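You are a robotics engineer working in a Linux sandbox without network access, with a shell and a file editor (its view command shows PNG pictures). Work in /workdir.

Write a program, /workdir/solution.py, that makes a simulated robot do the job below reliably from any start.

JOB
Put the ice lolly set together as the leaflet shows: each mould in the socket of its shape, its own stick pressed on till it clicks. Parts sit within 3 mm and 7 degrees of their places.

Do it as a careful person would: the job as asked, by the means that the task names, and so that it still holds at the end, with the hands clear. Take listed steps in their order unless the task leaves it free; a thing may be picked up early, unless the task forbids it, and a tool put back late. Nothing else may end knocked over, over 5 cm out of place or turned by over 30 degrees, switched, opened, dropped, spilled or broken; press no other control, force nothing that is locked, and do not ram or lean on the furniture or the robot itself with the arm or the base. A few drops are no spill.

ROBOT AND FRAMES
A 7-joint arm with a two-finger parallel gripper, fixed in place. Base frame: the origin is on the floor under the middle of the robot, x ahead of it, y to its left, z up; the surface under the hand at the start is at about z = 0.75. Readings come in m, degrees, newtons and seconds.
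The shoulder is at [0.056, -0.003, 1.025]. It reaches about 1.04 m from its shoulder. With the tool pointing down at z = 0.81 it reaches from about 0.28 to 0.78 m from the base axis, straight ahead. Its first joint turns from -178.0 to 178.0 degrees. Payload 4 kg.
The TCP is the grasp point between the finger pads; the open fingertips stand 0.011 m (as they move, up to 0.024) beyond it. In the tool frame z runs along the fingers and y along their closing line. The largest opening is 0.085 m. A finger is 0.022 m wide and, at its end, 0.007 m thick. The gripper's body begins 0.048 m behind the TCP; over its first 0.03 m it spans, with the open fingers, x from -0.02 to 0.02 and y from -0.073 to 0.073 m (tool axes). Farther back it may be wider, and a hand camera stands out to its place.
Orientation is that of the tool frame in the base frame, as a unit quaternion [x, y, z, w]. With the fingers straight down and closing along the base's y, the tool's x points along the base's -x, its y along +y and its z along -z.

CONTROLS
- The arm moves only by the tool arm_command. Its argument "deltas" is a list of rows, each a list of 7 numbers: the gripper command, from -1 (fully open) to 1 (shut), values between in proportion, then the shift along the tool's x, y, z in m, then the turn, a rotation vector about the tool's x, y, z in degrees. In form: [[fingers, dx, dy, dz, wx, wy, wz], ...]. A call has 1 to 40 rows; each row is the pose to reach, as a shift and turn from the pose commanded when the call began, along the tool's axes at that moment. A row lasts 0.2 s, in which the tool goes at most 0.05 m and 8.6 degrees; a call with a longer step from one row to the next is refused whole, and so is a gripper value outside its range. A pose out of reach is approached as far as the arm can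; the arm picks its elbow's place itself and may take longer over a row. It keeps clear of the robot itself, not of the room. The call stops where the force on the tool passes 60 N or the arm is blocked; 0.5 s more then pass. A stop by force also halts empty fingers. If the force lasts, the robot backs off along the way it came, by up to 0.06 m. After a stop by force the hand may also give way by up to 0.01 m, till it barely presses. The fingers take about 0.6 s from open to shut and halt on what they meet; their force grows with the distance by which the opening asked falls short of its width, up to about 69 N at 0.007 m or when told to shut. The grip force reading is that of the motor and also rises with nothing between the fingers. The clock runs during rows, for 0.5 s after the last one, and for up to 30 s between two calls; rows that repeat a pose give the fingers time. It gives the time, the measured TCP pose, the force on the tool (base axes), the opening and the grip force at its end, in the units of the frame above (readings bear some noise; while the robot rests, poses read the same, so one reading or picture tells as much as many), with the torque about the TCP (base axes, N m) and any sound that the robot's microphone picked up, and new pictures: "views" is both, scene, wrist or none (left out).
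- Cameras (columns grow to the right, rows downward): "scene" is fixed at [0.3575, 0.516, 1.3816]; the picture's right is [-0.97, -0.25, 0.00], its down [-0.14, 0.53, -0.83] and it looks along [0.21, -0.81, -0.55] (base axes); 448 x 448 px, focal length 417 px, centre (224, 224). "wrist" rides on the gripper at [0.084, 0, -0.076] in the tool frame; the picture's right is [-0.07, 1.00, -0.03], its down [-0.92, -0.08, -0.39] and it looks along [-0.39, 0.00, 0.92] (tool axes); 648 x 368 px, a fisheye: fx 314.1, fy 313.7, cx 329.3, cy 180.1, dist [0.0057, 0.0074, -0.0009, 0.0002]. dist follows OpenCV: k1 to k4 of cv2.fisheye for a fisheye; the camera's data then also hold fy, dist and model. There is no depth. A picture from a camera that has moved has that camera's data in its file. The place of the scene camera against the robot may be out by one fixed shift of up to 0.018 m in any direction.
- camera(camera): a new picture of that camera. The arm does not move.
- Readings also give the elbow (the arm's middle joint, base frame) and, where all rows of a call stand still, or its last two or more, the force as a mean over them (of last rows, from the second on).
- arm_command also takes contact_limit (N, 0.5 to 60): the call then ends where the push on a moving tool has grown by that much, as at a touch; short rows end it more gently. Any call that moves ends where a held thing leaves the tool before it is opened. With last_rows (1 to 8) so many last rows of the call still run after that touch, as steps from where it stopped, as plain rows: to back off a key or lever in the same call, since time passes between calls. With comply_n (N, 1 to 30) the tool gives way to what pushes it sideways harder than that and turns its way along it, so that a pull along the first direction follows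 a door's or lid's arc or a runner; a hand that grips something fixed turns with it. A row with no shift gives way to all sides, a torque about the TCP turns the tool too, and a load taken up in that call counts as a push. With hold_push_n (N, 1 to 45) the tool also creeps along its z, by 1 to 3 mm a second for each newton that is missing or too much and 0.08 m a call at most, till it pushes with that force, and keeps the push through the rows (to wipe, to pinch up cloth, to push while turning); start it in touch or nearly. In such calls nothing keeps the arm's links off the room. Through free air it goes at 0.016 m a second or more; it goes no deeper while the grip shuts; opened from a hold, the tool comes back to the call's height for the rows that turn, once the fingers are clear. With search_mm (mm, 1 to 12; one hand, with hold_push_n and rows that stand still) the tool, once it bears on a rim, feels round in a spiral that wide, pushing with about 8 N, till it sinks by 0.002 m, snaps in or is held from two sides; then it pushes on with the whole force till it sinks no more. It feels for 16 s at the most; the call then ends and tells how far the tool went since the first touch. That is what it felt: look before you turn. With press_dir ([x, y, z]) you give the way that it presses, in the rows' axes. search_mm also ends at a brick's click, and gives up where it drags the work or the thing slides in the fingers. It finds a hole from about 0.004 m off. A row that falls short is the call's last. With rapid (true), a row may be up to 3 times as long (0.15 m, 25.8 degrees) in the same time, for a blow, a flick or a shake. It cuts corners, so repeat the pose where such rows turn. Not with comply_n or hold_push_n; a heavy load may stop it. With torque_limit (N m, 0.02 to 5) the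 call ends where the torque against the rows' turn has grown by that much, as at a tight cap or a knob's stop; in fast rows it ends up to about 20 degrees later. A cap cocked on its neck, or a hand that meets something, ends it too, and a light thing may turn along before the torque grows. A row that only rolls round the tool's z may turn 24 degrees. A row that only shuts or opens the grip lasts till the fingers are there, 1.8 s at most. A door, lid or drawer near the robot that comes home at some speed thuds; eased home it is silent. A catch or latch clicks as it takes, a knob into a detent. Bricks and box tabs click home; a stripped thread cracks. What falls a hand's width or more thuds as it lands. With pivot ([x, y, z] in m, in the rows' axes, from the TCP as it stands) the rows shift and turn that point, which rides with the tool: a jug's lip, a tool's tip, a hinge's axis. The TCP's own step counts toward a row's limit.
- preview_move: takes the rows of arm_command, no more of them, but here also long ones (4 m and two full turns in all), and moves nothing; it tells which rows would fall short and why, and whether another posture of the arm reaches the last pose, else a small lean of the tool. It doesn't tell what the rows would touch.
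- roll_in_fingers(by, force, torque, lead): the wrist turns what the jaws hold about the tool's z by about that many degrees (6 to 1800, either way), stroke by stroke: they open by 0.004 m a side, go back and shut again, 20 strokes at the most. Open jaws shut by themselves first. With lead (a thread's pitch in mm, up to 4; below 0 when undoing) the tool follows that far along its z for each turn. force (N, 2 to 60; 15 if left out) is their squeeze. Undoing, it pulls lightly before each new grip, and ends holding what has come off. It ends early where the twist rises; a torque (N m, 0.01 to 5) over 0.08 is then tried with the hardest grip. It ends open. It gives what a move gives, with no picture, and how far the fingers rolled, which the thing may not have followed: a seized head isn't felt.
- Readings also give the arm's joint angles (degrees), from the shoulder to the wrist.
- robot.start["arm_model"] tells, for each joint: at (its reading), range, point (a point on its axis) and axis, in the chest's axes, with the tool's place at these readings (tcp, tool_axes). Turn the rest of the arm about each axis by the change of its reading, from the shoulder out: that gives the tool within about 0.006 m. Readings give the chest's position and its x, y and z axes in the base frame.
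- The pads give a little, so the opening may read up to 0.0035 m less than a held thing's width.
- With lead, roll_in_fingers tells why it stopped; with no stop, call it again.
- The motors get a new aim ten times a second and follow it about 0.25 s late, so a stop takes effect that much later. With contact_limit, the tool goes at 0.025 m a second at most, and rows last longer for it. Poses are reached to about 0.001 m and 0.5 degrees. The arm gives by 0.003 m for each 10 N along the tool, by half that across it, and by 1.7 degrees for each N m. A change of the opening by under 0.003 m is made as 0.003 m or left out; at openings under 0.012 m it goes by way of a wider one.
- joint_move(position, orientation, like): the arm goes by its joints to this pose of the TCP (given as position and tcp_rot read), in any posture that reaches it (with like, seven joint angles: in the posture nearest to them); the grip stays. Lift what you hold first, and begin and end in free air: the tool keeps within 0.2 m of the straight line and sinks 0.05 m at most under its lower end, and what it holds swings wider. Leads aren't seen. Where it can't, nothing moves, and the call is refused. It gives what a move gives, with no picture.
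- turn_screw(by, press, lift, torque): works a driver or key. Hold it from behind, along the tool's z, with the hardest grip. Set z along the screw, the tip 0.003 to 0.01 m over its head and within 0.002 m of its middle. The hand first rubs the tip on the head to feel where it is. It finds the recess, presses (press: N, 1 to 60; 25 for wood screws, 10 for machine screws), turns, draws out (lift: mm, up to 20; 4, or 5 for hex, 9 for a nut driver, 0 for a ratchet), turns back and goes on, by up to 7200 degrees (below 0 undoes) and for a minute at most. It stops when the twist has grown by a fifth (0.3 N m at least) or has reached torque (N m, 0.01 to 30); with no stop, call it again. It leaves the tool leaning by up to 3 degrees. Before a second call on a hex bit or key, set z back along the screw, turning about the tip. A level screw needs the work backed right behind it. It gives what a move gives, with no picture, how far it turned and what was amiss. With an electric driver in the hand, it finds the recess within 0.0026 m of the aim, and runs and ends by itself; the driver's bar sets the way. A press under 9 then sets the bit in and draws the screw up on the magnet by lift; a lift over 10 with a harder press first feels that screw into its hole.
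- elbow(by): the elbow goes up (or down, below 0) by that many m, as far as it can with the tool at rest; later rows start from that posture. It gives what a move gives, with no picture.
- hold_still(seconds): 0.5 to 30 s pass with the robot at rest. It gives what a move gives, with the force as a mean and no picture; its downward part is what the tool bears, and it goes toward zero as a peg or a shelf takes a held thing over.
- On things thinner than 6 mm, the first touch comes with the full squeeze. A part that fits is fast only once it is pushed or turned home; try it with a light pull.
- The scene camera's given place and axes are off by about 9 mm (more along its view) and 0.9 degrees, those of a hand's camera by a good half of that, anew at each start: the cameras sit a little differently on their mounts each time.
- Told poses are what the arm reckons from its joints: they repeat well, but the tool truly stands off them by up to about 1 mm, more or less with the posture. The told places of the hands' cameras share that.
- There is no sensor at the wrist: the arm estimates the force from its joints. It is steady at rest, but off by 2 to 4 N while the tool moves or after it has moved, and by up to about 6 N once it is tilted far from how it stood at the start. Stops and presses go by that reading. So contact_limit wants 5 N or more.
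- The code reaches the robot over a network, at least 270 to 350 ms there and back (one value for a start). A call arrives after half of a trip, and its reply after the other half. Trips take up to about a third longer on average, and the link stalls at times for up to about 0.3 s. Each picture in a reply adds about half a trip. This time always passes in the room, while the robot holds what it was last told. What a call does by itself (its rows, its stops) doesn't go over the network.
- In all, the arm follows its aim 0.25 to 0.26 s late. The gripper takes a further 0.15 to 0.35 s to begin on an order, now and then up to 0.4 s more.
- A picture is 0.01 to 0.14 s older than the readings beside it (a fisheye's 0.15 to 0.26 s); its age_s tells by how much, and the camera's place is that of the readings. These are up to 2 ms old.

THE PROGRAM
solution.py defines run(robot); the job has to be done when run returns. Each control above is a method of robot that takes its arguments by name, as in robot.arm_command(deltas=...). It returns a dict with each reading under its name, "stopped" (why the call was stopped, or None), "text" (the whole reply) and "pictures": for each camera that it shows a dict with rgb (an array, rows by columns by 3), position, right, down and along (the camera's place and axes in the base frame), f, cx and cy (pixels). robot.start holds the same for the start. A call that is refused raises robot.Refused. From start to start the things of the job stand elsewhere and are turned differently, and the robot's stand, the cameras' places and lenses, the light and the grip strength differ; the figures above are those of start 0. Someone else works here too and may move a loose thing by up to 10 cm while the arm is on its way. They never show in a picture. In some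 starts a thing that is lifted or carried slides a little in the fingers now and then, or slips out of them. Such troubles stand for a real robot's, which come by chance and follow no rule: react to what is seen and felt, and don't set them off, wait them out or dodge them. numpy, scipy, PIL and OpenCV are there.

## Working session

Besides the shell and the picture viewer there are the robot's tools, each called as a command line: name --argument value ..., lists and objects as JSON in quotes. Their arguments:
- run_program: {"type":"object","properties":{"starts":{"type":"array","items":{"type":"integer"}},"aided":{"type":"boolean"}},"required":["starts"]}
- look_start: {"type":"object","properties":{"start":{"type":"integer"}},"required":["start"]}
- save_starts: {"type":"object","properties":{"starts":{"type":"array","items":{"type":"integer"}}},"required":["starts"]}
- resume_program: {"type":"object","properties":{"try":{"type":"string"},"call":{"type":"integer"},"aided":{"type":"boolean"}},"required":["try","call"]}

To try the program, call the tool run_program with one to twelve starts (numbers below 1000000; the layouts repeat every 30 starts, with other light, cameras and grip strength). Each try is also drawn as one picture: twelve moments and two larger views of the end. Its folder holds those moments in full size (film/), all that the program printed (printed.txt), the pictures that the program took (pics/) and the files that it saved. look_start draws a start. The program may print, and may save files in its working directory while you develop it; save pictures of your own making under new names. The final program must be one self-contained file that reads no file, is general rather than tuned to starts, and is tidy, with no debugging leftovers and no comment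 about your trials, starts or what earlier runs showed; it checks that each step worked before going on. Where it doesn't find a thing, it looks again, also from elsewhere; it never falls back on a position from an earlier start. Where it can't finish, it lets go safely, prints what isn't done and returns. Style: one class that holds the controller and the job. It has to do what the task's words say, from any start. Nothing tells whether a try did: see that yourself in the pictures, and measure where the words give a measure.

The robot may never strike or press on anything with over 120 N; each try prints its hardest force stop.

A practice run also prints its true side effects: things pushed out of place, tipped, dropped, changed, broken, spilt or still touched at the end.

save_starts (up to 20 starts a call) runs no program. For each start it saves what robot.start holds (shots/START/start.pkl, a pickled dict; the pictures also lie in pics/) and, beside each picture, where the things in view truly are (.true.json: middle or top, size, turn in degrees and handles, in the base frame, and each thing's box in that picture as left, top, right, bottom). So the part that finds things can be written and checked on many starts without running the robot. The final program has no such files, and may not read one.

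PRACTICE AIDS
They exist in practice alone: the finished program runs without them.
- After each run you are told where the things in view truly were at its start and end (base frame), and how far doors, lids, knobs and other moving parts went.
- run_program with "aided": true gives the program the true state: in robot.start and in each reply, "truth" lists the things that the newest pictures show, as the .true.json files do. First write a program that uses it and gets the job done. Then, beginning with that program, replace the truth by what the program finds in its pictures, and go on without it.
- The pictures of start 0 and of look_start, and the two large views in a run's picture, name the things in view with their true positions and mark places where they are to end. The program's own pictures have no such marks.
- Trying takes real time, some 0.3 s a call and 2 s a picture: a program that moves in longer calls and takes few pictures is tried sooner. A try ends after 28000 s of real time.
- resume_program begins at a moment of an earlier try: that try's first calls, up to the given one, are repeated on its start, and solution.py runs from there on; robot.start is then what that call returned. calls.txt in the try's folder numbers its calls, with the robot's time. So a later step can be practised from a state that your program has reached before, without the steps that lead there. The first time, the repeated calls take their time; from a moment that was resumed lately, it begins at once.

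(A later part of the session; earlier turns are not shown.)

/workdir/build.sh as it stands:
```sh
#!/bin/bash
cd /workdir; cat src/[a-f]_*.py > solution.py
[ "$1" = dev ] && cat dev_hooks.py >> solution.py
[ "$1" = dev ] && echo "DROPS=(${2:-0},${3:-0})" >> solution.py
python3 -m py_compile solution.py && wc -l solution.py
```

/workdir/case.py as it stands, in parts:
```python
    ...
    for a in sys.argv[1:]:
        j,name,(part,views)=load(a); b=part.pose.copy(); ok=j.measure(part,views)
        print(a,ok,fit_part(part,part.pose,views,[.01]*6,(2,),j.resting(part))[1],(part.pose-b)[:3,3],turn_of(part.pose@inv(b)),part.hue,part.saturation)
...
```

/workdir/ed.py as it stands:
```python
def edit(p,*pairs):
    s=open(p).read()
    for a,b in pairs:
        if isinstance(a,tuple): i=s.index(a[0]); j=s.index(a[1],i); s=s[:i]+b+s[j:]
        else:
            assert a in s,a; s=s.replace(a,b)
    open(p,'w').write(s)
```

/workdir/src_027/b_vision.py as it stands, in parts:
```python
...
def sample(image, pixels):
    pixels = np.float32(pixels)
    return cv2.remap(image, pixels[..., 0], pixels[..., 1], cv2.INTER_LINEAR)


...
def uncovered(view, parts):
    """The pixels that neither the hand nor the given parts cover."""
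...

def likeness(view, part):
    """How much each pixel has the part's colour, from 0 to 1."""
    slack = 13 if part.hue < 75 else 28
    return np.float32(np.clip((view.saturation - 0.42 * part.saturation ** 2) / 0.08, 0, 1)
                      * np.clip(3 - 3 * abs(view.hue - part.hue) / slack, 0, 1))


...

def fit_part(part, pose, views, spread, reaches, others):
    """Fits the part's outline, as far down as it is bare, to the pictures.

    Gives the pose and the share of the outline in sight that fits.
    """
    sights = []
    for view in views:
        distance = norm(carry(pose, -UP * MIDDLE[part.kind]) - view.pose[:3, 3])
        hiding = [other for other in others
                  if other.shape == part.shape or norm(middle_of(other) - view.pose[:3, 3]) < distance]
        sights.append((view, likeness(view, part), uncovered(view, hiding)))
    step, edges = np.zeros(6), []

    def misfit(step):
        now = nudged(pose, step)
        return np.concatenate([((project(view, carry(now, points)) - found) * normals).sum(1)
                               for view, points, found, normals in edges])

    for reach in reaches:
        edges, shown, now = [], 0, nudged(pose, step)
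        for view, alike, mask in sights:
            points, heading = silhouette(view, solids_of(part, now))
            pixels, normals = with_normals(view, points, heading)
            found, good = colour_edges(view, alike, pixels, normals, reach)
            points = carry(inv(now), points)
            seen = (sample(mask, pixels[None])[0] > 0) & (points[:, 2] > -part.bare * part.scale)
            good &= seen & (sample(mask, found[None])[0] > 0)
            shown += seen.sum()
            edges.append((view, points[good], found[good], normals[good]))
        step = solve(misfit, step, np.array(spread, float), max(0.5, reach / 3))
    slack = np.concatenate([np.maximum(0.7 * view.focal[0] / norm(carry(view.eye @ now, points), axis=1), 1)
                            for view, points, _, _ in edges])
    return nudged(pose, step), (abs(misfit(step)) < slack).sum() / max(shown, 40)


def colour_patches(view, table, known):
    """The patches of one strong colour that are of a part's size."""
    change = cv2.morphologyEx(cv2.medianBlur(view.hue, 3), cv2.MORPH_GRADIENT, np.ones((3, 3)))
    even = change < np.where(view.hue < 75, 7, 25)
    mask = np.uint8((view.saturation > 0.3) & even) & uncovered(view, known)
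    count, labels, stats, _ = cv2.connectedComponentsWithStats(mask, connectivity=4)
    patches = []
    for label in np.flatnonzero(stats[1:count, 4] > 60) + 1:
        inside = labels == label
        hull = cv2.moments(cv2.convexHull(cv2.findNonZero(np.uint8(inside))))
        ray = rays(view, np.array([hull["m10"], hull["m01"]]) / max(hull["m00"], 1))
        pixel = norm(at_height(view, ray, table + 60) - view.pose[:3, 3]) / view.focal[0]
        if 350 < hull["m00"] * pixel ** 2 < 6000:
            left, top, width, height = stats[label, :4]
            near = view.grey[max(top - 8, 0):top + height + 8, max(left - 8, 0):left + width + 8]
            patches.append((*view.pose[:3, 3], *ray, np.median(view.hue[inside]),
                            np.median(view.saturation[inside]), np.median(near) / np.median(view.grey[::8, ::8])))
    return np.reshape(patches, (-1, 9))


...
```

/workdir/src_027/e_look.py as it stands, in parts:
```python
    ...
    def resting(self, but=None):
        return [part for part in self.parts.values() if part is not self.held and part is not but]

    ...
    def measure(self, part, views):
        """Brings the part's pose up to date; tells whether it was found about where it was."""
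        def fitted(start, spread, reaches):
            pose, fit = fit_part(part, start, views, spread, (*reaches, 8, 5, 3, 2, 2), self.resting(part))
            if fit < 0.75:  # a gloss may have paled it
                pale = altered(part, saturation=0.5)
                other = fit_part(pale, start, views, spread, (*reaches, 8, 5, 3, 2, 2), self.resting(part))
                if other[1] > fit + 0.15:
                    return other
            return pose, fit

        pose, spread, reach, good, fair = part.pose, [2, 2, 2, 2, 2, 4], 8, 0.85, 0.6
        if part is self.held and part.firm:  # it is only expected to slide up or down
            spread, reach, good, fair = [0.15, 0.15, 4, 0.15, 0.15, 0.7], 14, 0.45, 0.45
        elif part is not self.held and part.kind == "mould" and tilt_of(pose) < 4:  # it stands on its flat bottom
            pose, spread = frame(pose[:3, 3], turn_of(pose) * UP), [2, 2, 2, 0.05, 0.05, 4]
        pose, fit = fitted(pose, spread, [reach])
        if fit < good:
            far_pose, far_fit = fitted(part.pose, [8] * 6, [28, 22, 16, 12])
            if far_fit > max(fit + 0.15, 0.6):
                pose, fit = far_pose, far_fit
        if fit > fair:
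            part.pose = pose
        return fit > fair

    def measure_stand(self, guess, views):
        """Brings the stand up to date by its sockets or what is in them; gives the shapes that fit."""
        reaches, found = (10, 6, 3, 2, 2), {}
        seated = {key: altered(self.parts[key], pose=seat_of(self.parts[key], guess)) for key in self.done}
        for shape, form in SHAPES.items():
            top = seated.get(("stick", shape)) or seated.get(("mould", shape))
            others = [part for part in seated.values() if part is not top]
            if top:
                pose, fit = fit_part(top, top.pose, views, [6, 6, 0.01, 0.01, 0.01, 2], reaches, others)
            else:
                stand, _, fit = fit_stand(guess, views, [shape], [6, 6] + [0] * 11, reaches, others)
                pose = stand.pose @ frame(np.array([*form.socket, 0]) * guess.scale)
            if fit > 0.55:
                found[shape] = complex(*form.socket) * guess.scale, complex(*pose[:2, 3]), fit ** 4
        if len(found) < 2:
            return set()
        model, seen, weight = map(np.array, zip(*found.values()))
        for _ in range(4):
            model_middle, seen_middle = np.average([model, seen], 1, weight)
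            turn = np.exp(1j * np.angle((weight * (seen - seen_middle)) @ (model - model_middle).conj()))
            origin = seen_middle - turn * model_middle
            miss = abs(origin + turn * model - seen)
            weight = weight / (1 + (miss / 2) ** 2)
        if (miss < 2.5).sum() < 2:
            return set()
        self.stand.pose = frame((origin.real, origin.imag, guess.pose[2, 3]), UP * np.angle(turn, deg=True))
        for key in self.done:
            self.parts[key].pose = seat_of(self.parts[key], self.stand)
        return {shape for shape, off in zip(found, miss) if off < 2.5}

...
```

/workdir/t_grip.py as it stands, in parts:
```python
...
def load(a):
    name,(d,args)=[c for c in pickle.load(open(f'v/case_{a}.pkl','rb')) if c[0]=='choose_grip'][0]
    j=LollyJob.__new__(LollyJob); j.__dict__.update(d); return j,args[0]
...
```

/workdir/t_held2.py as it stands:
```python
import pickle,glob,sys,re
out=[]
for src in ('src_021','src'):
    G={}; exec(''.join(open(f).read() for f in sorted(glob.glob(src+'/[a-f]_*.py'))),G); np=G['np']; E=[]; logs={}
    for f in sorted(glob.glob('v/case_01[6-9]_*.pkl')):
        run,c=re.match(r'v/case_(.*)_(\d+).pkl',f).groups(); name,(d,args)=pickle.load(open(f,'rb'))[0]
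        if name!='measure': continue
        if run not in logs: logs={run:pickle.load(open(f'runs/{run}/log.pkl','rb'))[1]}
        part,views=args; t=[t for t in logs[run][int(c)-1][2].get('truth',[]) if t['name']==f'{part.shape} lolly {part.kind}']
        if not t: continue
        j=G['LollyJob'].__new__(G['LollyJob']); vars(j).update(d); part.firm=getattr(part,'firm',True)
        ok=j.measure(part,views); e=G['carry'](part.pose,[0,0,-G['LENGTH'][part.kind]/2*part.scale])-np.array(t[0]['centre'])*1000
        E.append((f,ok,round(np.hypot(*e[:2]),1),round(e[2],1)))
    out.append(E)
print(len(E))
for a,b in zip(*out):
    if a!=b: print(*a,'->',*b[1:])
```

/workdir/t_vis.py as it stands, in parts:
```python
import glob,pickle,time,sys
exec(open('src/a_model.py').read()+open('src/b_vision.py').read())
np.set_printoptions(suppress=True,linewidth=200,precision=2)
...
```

View /workdir/v/c.png

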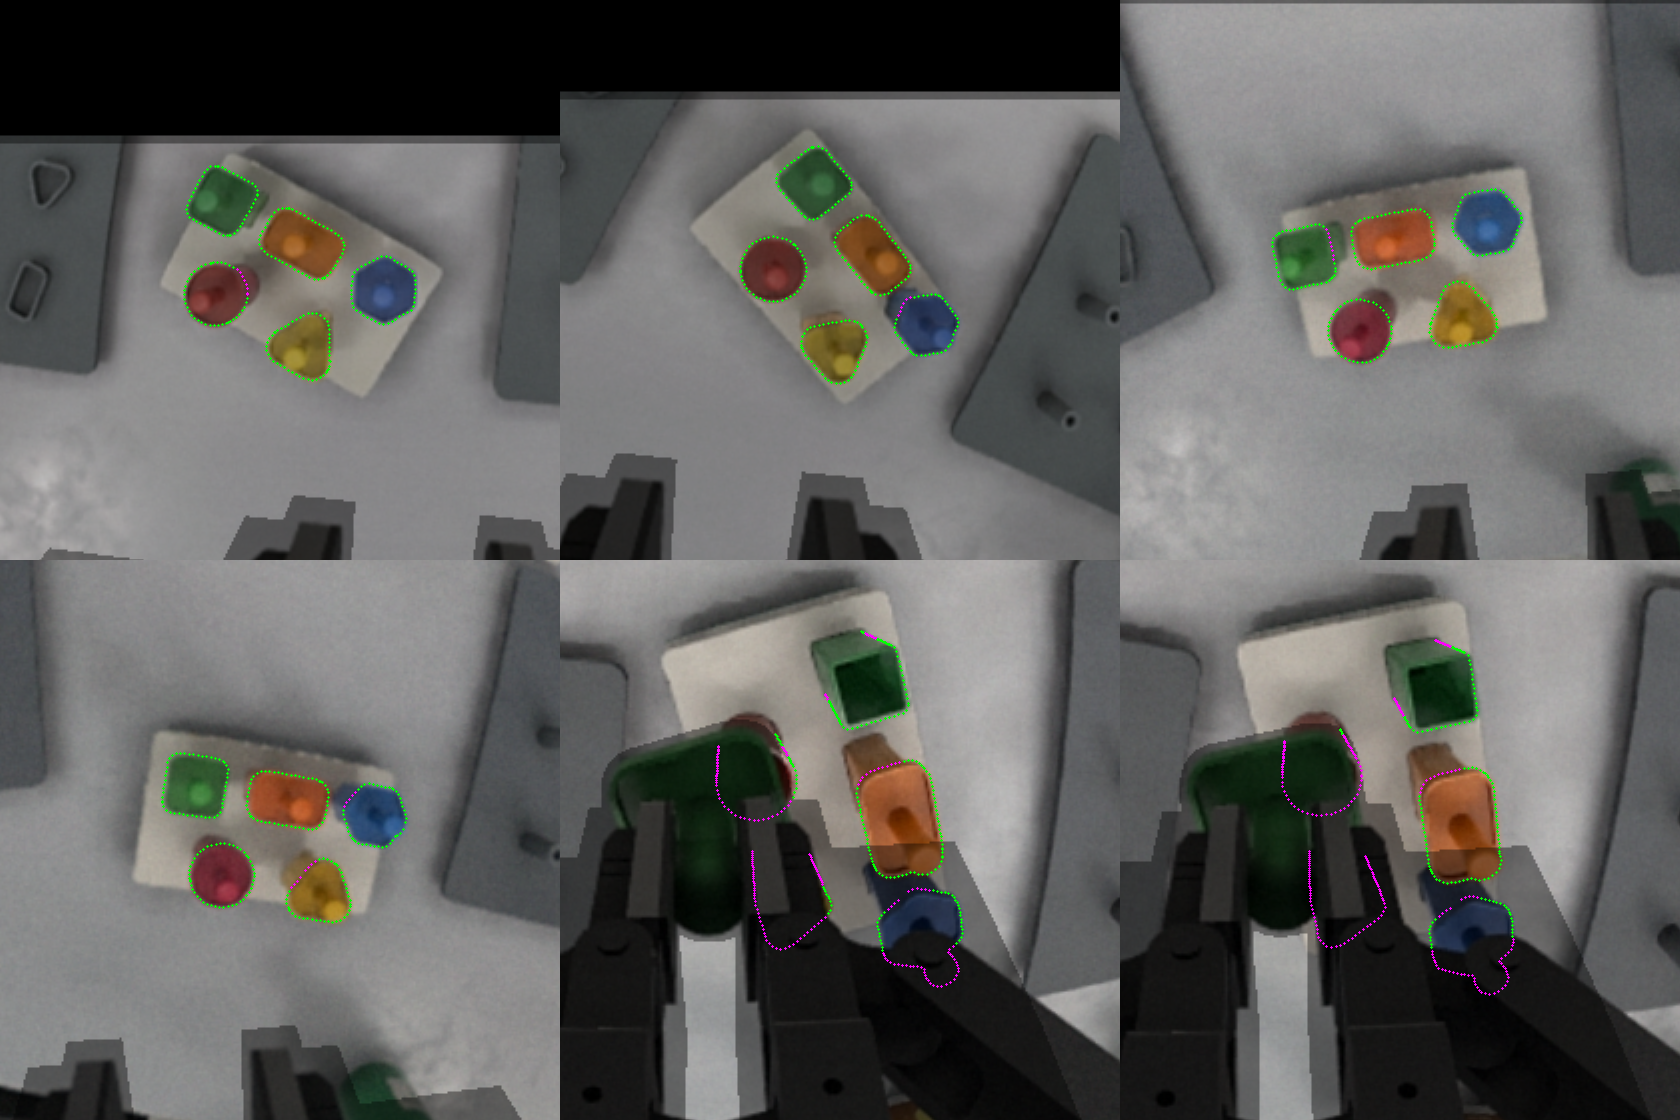

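```bash
cd /workdir && cat dev_hooks.py | head -60 && cat ed.py
```

```text
# ==== DEV ONLY
import sys as _s, pickle as _p, time as _t, traceback as _tb
np.set_printoptions(suppress=True, linewidth=200, precision=1)
class _Rec:
    def __init__(s, r): s.r=r; s.start=r.start; s.Refused=r.Refused; s.log=[]; s.T={}; s.note(r.start)
    def note(s, o): s.T.update({t['name']:t for t in o.get('truth',[])})
    def __getattr__(s, n):
        def f(**k):
            try: o=getattr(s.r,n)(**k)
            except s.Refused as e: s.log.append((n,k,str(e))); print('   REFUSED',n,e); raise
            s.log.append((n,k,{**o,'pictures':{c:{**p,'rgb':cv2.imencode('.png',p['rgb'])[1]} for c,p in (o.get('pictures') or {}).items()}})); s.note(o)
            if o.get('stopped') or o.get('heard'): print('   #%d'%len(s.log),str(o.get('stopped')).split(';')[0].replace('the force on the tool changed by as much as was asked','touch')[:90],o.get('heard'),o['ft_force'],o['gripper_width'])
            return o
        return f
def _fmt(T): return '%s %s'%(T[:3,3],turn_of(T))
def _hook(R):
    global fit_part, fit_stand
    last={}
    fp,fs=fit_part,fit_stand
    def fit_part(*a): r=fp(*a); last.setdefault('f',[]).append(round(float(r[1]),2)); return r
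    def fit_stand(*a): r=fs(*a); last.setdefault('f',[]).append(round(float(r[2]),2)); return r
    def terr(p):
        t=R.T.get(f'{p.shape} lolly {p.kind}')
        return '' if not t else 'err %s tilt %.1f/%d'%(np.r_[(carry(p.pose,[0,0,-LENGTH[p.kind]/2*p.scale])-np.array(t['centre'])*1000)],tilt_of(p.pose),t['tilt'])
    def wrap(n,after):
        g=getattr(LollyJob,n,None)
        if not g: return
        def f(j,*a,**k):
            b=a[0].pose.copy() if a and hasattr(a[0],'pose') else None; last['f']=[]; t=_t.process_time()
            if n=='place' and a[0] in j.parts: p=j.parts[a[0]]; print('==',p.kind,p.shape,'call',len(R.log),'clock',j.state['clock'],'at',p.pose[:3,3],'tilt %.0f'%tilt_of(p.pose))
            try: r=g(j,*a,**k)
            except RuntimeError as e: print('  !!',n,'#%d'%len(R.log),e); raise
            print('  ',n,after(j,a,r,b,_t.process_time()-t)); return r
        setattr(LollyJob,n,f)
    wrap('place',lambda j,a,r,b,t:'ok')
    wrap('measure',lambda j,a,r,b,t:'#%d %s%s %s d %s %s %s'%(len(R.log),a[0].kind,'*' if a[0] is j.held else '',last['f'],(a[0].pose-b)[:3,3],turn_of(a[0].pose@inv(b)),terr(a[0])))
    wrap('measure_stand',lambda j,a,r,b,t:'#%d %s d %s %.1f %s'%(len(R.log),last['f'],(j.stand.pose-b)[:2,3],turn_of(j.stand.pose@inv(b))[2],'err %s'%(j.stand.pose[:3,3]-np.array(R.T['lolly stand']['centre'])*1000-UP*17*j.stand.scale) if 'lolly stand' in R.T else ''))
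    wrap('set_down',lambda j,a,r,b,t:'#%d spots %d q %s'%(len(R.log),len(j.spots),np.round(j.state['joint angles'])))
    wrap('let_go',lambda j,a,r,b,t:last['f'])
    wrap('choose_grip',lambda j,a,r,b,t:'tilt %.0f cost %.0f/%.0f q %s t%.1f'%(np.degrees(np.arctan2(inv(r[0].pose)[0,2],-inv(r[0].pose)[2,2])),r[0].cost,r[1],j.joints(b@r[0].pose).round(),t) if r[0] else 'none')
    wrap('drag',lambda j,a,r,b,t:'#%d way %s q %s'%(len(R.log),(a[0].pose-b)[:2,3],np.round(j.state['joint angles'])))
    wrap('pick',lambda j,a,r,b,t:'w %.1f/%.1f F %s q %s'%(j.state['gripper_width']*1000,a[0].grip.width,j.state['gripper_force'],np.round(j.state['joint angles'])))
    wrap('push_home',lambda j,a,r,b,t:'%s off %s F %s q %s'%(r,(a[0].pose-seat_of(a[0],j.stand))[:3,3],j.state['ft_force'],np.round(j.state['joint angles'])))
    wrap('take_stock',lambda j,a,r,b,t:'#%d stand %s k %.3f parts %d %s'%(len(R.log),_fmt(j.stand.pose),j.stand.scale,len(j.parts),' '.join('%s%s:%.2f/%.0f'%(p.shape[0],p.kind[0],p.fit,tilt_of(p.pose)) for k,p in j.parts.items() if k not in j.done)))
def _drops(R):
    rng=np.random.default_rng(int(R.start['pictures']['wrist']['rgb'].sum()))
    keys={ORDER[i] for i in (*rng.choice(5,DROPS[0],False),*(5+rng.choice(5,DROPS[1],False)))}; g=LollyJob.line_up
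    def f(j,p):
        if (p.kind,p.shape) in keys:
            keys.remove((p.kind,p.shape)); up=frame(UP*(j.table+235-p.pose[2,3]))@j.aim; u=1.15*rng.uniform()**1.4
            way=(seat_of(p,j.stand)-p.pose)[:3,3]*LEVEL; print('DROP at %.2f'%u)
            j.move(up,frame(way*min(u,1)-unit(way)*15*(u<1))@up); j.opening=p.grip.width+8; j.shift(unit(way)*(40 if u<1 else .1),7); j.set_fingers(j.opening)
        return g(j,p)
    LollyJob.line_up=f
    LollyJob.due=lambda j: next((k for k in ORDER[:globals().get('UPTO',5 if DROPS[0] and not DROPS[1] else 10)] if k not in j.done),None)
_run=run
def run(robot):
    if 'STATE' in globals():
def edit(p,*pairs):
    s=open(p).read()
    for a,b in pairs:
        if isinstance(a,tuple): i=s.index(a[0]); j=s.index(a[1],i); s=s[:i]+b+s[j:]
        else:
            assert a in s,a; s=s.replace(a,b)
    open(p,'w').write(s)
```

```bash
cd /workdir && cat > e1.py <<'E'
from ed import edit
edit('src/b_vision.py',
('''def likeness(view, part):
    """How much each pixel has the part's colour, from 0 to 1."""
''','''def likeness(view, part, pale=False):
    """How much each pixel has the part's colour: from 0 to 1 or, to show a faint tinge, on an open scale."""
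    if pale:
        return np.float32(11 * view.saturation * np.cos(np.radians(view.hue - part.hue)))
'''),
('def fit_part(part, pose, views, spread, reaches, others):','def fit_part(part, pose, views, spread, reaches, others, pale=False):'),
('sights.append((view, likeness(view, part), uncovered(view, hiding)))','sights.append((view, likeness(view, part, pale), uncovered(view, hiding)))'),
('''            seen = (sample(mask, pixels[None])[0] > 0) & (points[:, 2] > -part.bare * part.scale)
            good &= seen & (sample(mask, found[None])[0] > 0)
''','''            free = sample(mask, np.stack([pixels, found]) + 1.5 * normals) > 0
            seen = free[0] & (points[:, 2] > -part.bare * part.scale)
            good &= seen & free[1]
'''),
('''def colour_patches(''','''def refit_part(*problem):
    """Like fit_part, for a part that is known already: a gloss may have paled its sides."""
    pose, fit = fit_part(*problem)
    if fit < 0.9:
        pale_pose, pale_fit = fit_part(*problem, pale=True)
        if pale_fit > max(fit + 0.08, 0.8):
            return pale_pose, pale_fit
    return pose, fit


def colour_patches('''))
edit('src/e_look.py',
(('        def fitted(start','        pose, spread, reach, good'),''),
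('        pose, fit = fitted(pose, spread, [reach])\n','        pose, fit = refit_part(part, pose, views, spread, (reach, 8, 5, 3, 2, 2), self.resting(part))\n'),
('fitted(part.pose, [8] * 6, [28, 22, 16, 12])','''refit_part(part, part.pose, views, [8] * 6, (28, 22, 16, 12, 8, 5, 3, 2, 2),
                                           self.resting(part))'''),
('pose, fit = fit_part(top,','pose, fit = refit_part(top,'))
edit('dev_hooks.py',("def fit_part(*a): r=fp(*a); last.setdefault('f',[]).append(round(float(r[1]),2)); return r","def fit_part(*a,**k): r=fp(*a,**k); last.setdefault('f',[]).append(round(float(r[1]),2)*(-1 if k else 1)); return r"))
E
python3 e1.py && cat > t_cmp.py <<'E'
import pickle,glob,sys,re,copy
Gs=[]
for src in ('src_027','src'):
    G={}; exec(''.join(open(f).read() for f in sorted(glob.glob(src+'/[a-f]_*.py'))),G); Gs.append(G)
np=G['np']; np.set_printoptions(suppress=True,linewidth=200,precision=1); fp=[]
for f in sorted(glob.glob(sys.argv[1])):
    seen=set()
    for name,case in pickle.load(open(f,'rb')):
        if name in seen or not name.startswith('measure'): continue
        seen.add(name); s=f[7:-4]+' '+name
        for G in Gs:
            d,args=copy.deepcopy(case); j=G['LollyJob'].__new__(G['LollyJob']); vars(j).update(d); b=args[0].pose.copy()
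            fs=[]; o=G['fit_part']
            def w(*a,**k): r=o(*a,**k); fs.append(round(float(r[1]),2)*(-1 if k else 1)); return r
            G['fit_part']=w; r=getattr(j,name)(*args); G['fit_part']=o
            s+=f' | {r if name=="measure" else len(r)} {fs} {(args[0].pose-b)[:3,3]} {G["apart"](b,args[0].pose)-np.linalg.norm((args[0].pose-b)[:3,3]):.1f}'
        print(s)
        if name=='measure_stand':
            for p in j.resting():
              for dx in ((35,30,0),(-45,-20,0)):
                P=G['frame'](dx)@p.pose
                if G['views_of'](args[1][:1],P[:3,3],25,1): fp.append(round(G['fit_part'](p,P,args[1][:1],[2]*6,(8,8,5,3,2,2),[],True)[1],2))
print(sorted(fp)[-20:],len(fp))
E
python3 t_cmp.py 'v/case_027*' | sed 's/np.float64//g'
```

```text
027_start113_57 measure | True [0.37, 0.48, 0.87] [-0.2 -0.4 -3.8] 4.6 | True [0.35, -1.0] [ 0.1 -0.1 -2.2] 0.2
027_start113_57 measure_stand | 3 [] [ 0.5 -0.1  0. ] 0.0 | 3 [] [ 0.5 -0.1  0. ] 0.0
027_start113_59 measure | True [0.2, 0.22, 0.73, 0.6] [-0.  -0.6 -0.9] 8.2 | True [0.2, -0.69, 0.86, -0.61] [-0.2 -0.7 -1.3] 8.4
027_start113_59 measure_stand | 3 [] [-0.1  0.1  0. ] 0.0 | 3 [] [-0.1  0.1  0. ] 0.0
027_start113_92 measure | True [0.55, 0.84, 0.48, 0.84] [ 0.9 -0.4  3. ] 7.6 | True [0.53, -0.89] [ 0.   0.5 -0.8] 1.2
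027_start113_92 measure_stand | 5 [] [-0.3 -0.1  0. ] 0.1 | 5 [] [-0.3 -0.1  0. ] 0.1
027_start113_94 measure | True [0.43, 0.68, 0.43, 0.68] [ 0.1  0.6 -0.7] 1.1 | True [0.41, -0.88] [ 0.1  0.1 -0.4] 0.5
027_start113_94 measure_stand | 5 [] [-0. -0.  0.] 0.1 | 5 [] [-0. -0.  0.] 0.1
027_start116_238 measure | True [1.0] [-0.2 -0.9 -0.9] 1.3 | True [1.0] [-0.2 -0.9 -0.8] 1.3
027_start116_238 measure_stand | 0 [0.0, 0.5, 0.68, 0.0, 0.55] [0. 0. 0.] 0.0 | 3 [0.0, -0.0, 0.6, -0.6, 0.68, -0.99, 0.0, -0.0, 0.6, -0.72] [0.2 0.  0. ] 0.2
027_start116_269 measure | True [0.99] [-0.2 -0.3 -0.5] 0.3 | True [1.0] [-0.2 -0.2 -0.5] 0.2
027_start116_269 measure_stand | 0 [0.0, 0.53, 0.61, 0.0, 0.0] [0. 0. 0.] 0.0 | 0 [0.0, -0.0, 0.55, -0.55, 0.61, -0.99, 0.0, -0.0, 0.15, -0.55] [0. 0. 0.] 0.0
027_start117_346 measure_stand | 0 [0.47, 0.42, 0.41, 0.6, 0.23] [0. 0. 0.] 0.0 | 5 [0.83, -0.85, 0.97, 0.68, -0.7, 0.91, 0.58, -0.61] [ 0.2 -0.7  0. ] 0.1
027_start119_192 measure | True [0.71, 0.71] [-0.2  0.1 -0.5] 0.2 | True [0.7, -1.0] [-0.2  0.1 -0.4] 0.1
027_start119_192 measure_stand | 5 [0.99, 1.0, 0.59, 1.0] [-0.5 -0.4  0. ] 0.2 | 5 [0.99, 1.0, 0.59, -0.71, 1.0] [-0.5 -0.4  0. ] 0.2
027_start119_194 measure | True [0.41, 0.42, 0.63, 0.68] [-0.1  0.1 -1.1] 5.9 | True [0.41, -1.0] [-0.1  0.2  0.3] 0.1
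027_start119_194 measure_stand | 5 [0.92, 0.9, 0.78, 0.98] [0.  0.2 0. ] 0.1 | 5 [0.92, 0.9, 0.78, -0.85, 0.98] [0.  0.2 0. ] 0.1
027_start119_226 measure | True [0.7, 0.64, 0.73, 0.74] [0.1 0.1 0.1] 2.1 | True [0.64, -0.89] [-1.1 -0.2 -3.1] 5.6
027_start119_226 measure_stand | 4 [0.87, 0.98, 0.55, 1.0] [-0.1  0.1  0. ] 0.1 | 4 [0.87, -0.97, 0.98, 0.55, -0.79, 1.0] [-0.1  0.   0. ] 0.1
027_start119_228 measure | False [0.47, 0.46, 0.47, 0.46] [0. 0. 0.] 0.0 | True [0.47, -0.85] [-0.8 -0.3 -2. ] 5.4
027_start119_228 measure_stand | 5 [0.94, 0.88, 0.7, 1.0] [ 0.1 -0.3  0. ] 0.1 | 5 [0.94, 0.88, -0.92, 0.7, -0.82, 1.0] [ 0.1 -0.4  0. ] 0.2
027_start121_341 measure_stand | 0 [0.45, 0.25, 0.1, 0.23, 0.38] [0. 0. 0.] 0.0 | 5 [0.85, -0.87, 0.99, 0.95, 0.85, -0.79, 0.87, -0.85] [ 0.1 -0.4  0. ] 0.1
027_start122_161 measure | True [0.68, 0.68] [-0.5  0.1 -0.8] 0.2 | True [0.67, -1.0] [-0.4  0.1 -0.6] 0.1
027_start122_161 measure_stand | 4 [0.89, 0.97, 0.0, 0.85] [0.5 0.4 0. ] 0.3 | 4 [0.89, -1.0, 1.0, 0.0, -0.0, 0.85, -0.94] [0.5 0.4 0. ] 0.3
027_start122_163 measure | True [0.37, 0.37, 0.92] [-0.3  0.1 -2.2] 8.1 | True [0.37, -1.0] [-0.1  0.1  0.1] 0.4
027_start122_163 measure_stand | 5 [0.9, 1.0, 0.92, 0.88] [-0.3 -0.   0. ] 0.2 | 5 [0.9, 0.96, 0.91, 0.88, -0.92] [-0.4 -0.1  0. ] 0.2
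027_start122_195 measure | True [0.72, 0.71, 0.58, 0.66] [ 0.3 -0.3  0.1] 0.3 | True [0.71, -1.0] [ 0.1  0.2 -0.7] 2.0
027_start122_195 measure_stand | 3 [0.86, 0.0, 0.0, 1.0] [ 0.5 -0.3  0. ] 0.0 | 3 [0.86, -0.99, 0.0, -0.0, 0.0, -0.0, 1.0] [ 0.6 -0.3  0. ] 0.0
027_start122_197 measure | True [0.78, 0.84] [-0.1  0.1 -0.4] 1.2 | True [0.78, -1.0] [-0.1  0.3 -0.6] 1.8
027_start122_197 measure_stand | 4 [0.91, 0.25, 0.69, 0.95] [-0.1 -0.   0. ] 0.0 | 4 [0.91, 0.35, -0.42, 0.66, -0.76, 0.95] [-0.1 -0.   0. ] 0.0
027_start122_286 measure | True [0.66, 0.67] [-0.2  0.1  0.2] 0.2 | True [0.65, -1.0] [-0.1 -0.   0.3] 0.2
027_start122_286 measure_stand | 4 [0.92, 1.0, 0.4, 0.92] [0.8 0.6 0. ] 0.1 | 5 [0.92, 1.0, 0.57, -0.57, 0.92] [0.7 0.6 0. ] 0.1
027_start122_288 measure | False [0.29, 0.29, 0.33, 0.33] [0. 0. 0.] 0.0 | True [0.27, -0.98] [ 0.1 -0.   0.1] 0.2
027_start122_288 measure_stand | 4 [0.88, 1.0, 0.35, 0.95] [-0.2  0.1  0. ] 0.0 | 4 [0.88, -0.95, 1.0, 0.55, -0.55, 0.95] [-0.2  0.1  0. ] 0.0
[(0.16), (0.16), (0.17), (0.18), (0.2), (0.2), (0.21), (0.21), (0.22), (0.25), (0.25), (0.27), (0.28), (0.29), (0.29), (0.31), (0.35), (0.36), (0.36), (0.41)] 98
```

```bash
cd /workdir && sed -i 's/+ 1.5 \* normals) > 0/+ 2 * normals) > 0/; s/if pale_fit > max(fit + 0.08, 0.8):/if pale_fit > max(fit + 0.08, 0.65):/' src/b_vision.py && python3 t_cmp.py 'v/case_027_start1[12][167]*' | grep stand | sed 's/.* | //' && sed -i "s/'src_021'/'src_027'/" t_held2.py && python3 t_held2.py; ./build.sh dev; df -h /workdir | tail -1
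```

```text
3 [0.0, -0.0, 0.62, -0.62, 0.68, -0.99, 0.0, -0.0, 0.55, -0.7] [0.2 0.1 0. ] 0.3
0 [0.0, -0.0, 0.55, -0.55, 0.61, -0.99, 0.0, -0.0, 0.12, -0.57] [0. 0. 0.] 0.0
5 [0.88, -0.89, 0.99, 0.81, -0.82, 0.94, 0.59, -0.63] [ 0.1 -0.7  0. ] 0.1
5 [0.97, 1.0, 0.97, 0.84, -0.81, 0.97] [ 0.  -0.4  0. ] 0.2
33
v/case_016_start2_131.pkl True 1.9 -0.1 -> True 2.0 -0.1
v/case_016_start2_156.pkl True 1.0 -1.5 -> True 0.9 -1.7
v/case_016_start2_310.pkl True 0.6 -1.0 -> True 0.7 -1.0
v/case_016_start2_428.pkl True 1.1 -1.4 -> True 1.0 -1.8
v/case_016_start2_454.pkl True 0.6 -0.6 -> True 0.6 -0.5
v/case_016_start2_52.pkl True 0.6 0.6 -> True 0.8 -2.6
v/case_016_start3_133.pkl True 1.3 0.6 -> True 1.3 0.5
v/case_016_start3_185.pkl True 0.8 -0.7 -> True 0.9 -0.7
v/case_016_start3_55.pkl True 0.4 -0.2 -> True 0.4 -0.3
v/case_016_start3_80.pkl True 0.5 1.1 -> True 0.4 1.0
v/case_016_start6_1086.pkl True 0.8 -0.9 -> True 0.8 -1.0
v/case_016_start6_135.pkl True 1.0 -1.4 -> True 1.1 0.0
v/case_016_start6_162.pkl True 0.6 -1.3 -> True 0.6 -1.6
v/case_016_start6_188.pkl True 0.6 -1.7 -> True 0.5 -1.8
v/case_016_start6_546.pkl True 0.2 -1.6 -> True 0.8 0.2
v/case_016_start6_79.pkl True 0.4 0.9 -> True 0.3 0.8
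1472 solution.py
/dev/vda        252G  9.0G   73G  11% /
```

```bash
cd /workdir && sed -i 's/j,name,(part,views)=load(a); b=/j,name,(part,views)=load(a); part.firm=getattr(part,"firm",True); b=/' case.py && python3 case.py 016_start2_52 016_start6_135 016_start6_546
```

```text
016_start2_52 True 0.3939393939393939 [-0.39  0.2   5.32] [ 0.11  0.39 -0.93] 214.89852034604615 0.6255511823434086
016_start6_135 True 0.6060606060606061 [-0.11  0.14 -0.43] [0.39 0.04 1.  ] 48.68610986489697 0.7322018775119802
016_start6_546 True 0.625 [-0.06 -0.18 -0.35] [-0.1   0.03 -0.05] 224.50018402008604 0.5445093866638917
```

View /workdir/v/c.png

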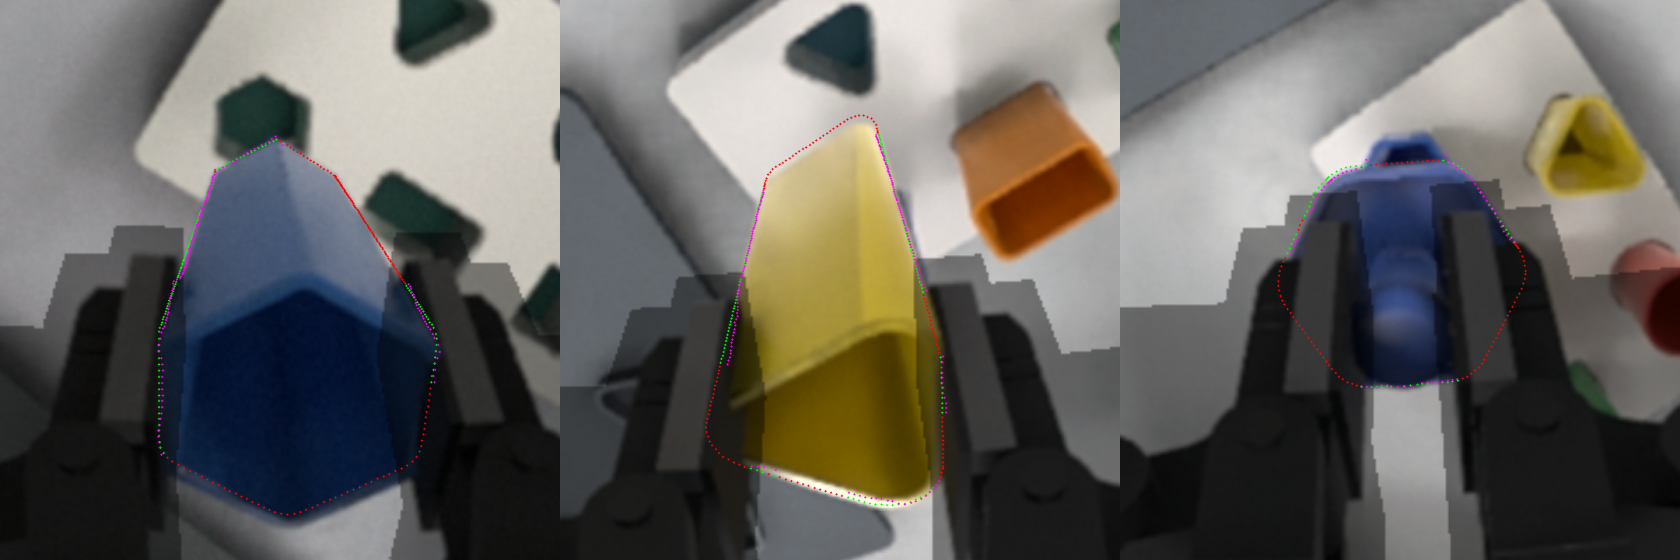

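```bash
cd /workdir && cat > e1.py <<'E'
from ed import edit
edit('src/b_vision.py',
(('def refit_part(','def colour_patches('),'''def refit_part(part, start, *conditions):
    """Like fit_part, for a part that is known already: a gloss may have paled its sides."""
    pose, fit = fit_part(part, start, *conditions)
    for guess in (start, pose):
        if fit < 0.9:
            pale_pose, pale_fit = fit_part(part, guess, *conditions, pale=True)
            if pale_fit > max(fit + 0.08, 0.65):
                pose, fit = pale_pose, pale_fit
    return pose, fit


'''))
E
python3 e1.py; python3 t_held2.py | grep -E "2_52|6_135|6_546"; python3 t_cmp.py 'v/case_027*' | grep "measure " | sed -E 's/ \|.* \| / /; s/np.float64//g'; ./build.sh dev
```

```text
v/case_016_start2_52.pkl True 0.6 0.6 -> True 0.8 -2.6
v/case_016_start6_135.pkl True 1.0 -1.4 -> True 1.1 0.0
v/case_016_start6_546.pkl True 0.2 -1.6 -> True 0.5 -0.4
027_start113_57 measure True [0.35, -0.99] [ 0.1 -0.1 -2.1] 0.2
027_start113_59 measure True [0.2, -0.69, -0.68] [-0.4 -0.3 -0.6] 1.7
027_start113_92 measure True [0.51, -0.88, -0.94] [ 0.   0.6 -0.8] 1.2
027_start113_94 measure True [0.42, -0.88, -0.88] [ 0.1  0.1 -0.4] 0.5
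027_start116_238 measure True [1.0] [-0.2 -0.9 -0.8] 1.3
027_start116_269 measure True [1.0] [-0.2 -0.2 -0.5] 0.2
027_start119_192 measure True [0.7, -0.99] [-0.2  0.1 -0.5] 0.1
027_start119_194 measure True [0.41, -1.0] [-0.1  0.2  0.3] 0.1
027_start119_226 measure True [0.68, -0.88, -0.86] [-0.8  0.1 -2.3] 4.5
027_start119_228 measure True [0.46, -0.93] [-0.9 -0.4 -2.4] 6.5
027_start122_161 measure True [0.67, -1.0] [-0.4  0.1 -0.6] 0.1
027_start122_163 measure True [0.36, -1.0] [-0.1  0.1  0.1] 0.4
027_start122_195 measure True [0.71, -0.99] [ 0.1  0.2 -0.7] 1.9
027_start122_197 measure True [0.76, -0.99] [-0.2  0.3 -0.6] 1.7
027_start122_286 measure True [0.65, -1.0] [-0.1 -0.   0.3] 0.2
027_start122_288 measure True [0.27, -0.98] [ 0.1 -0.   0.1] 0.2
1473 solution.py
```

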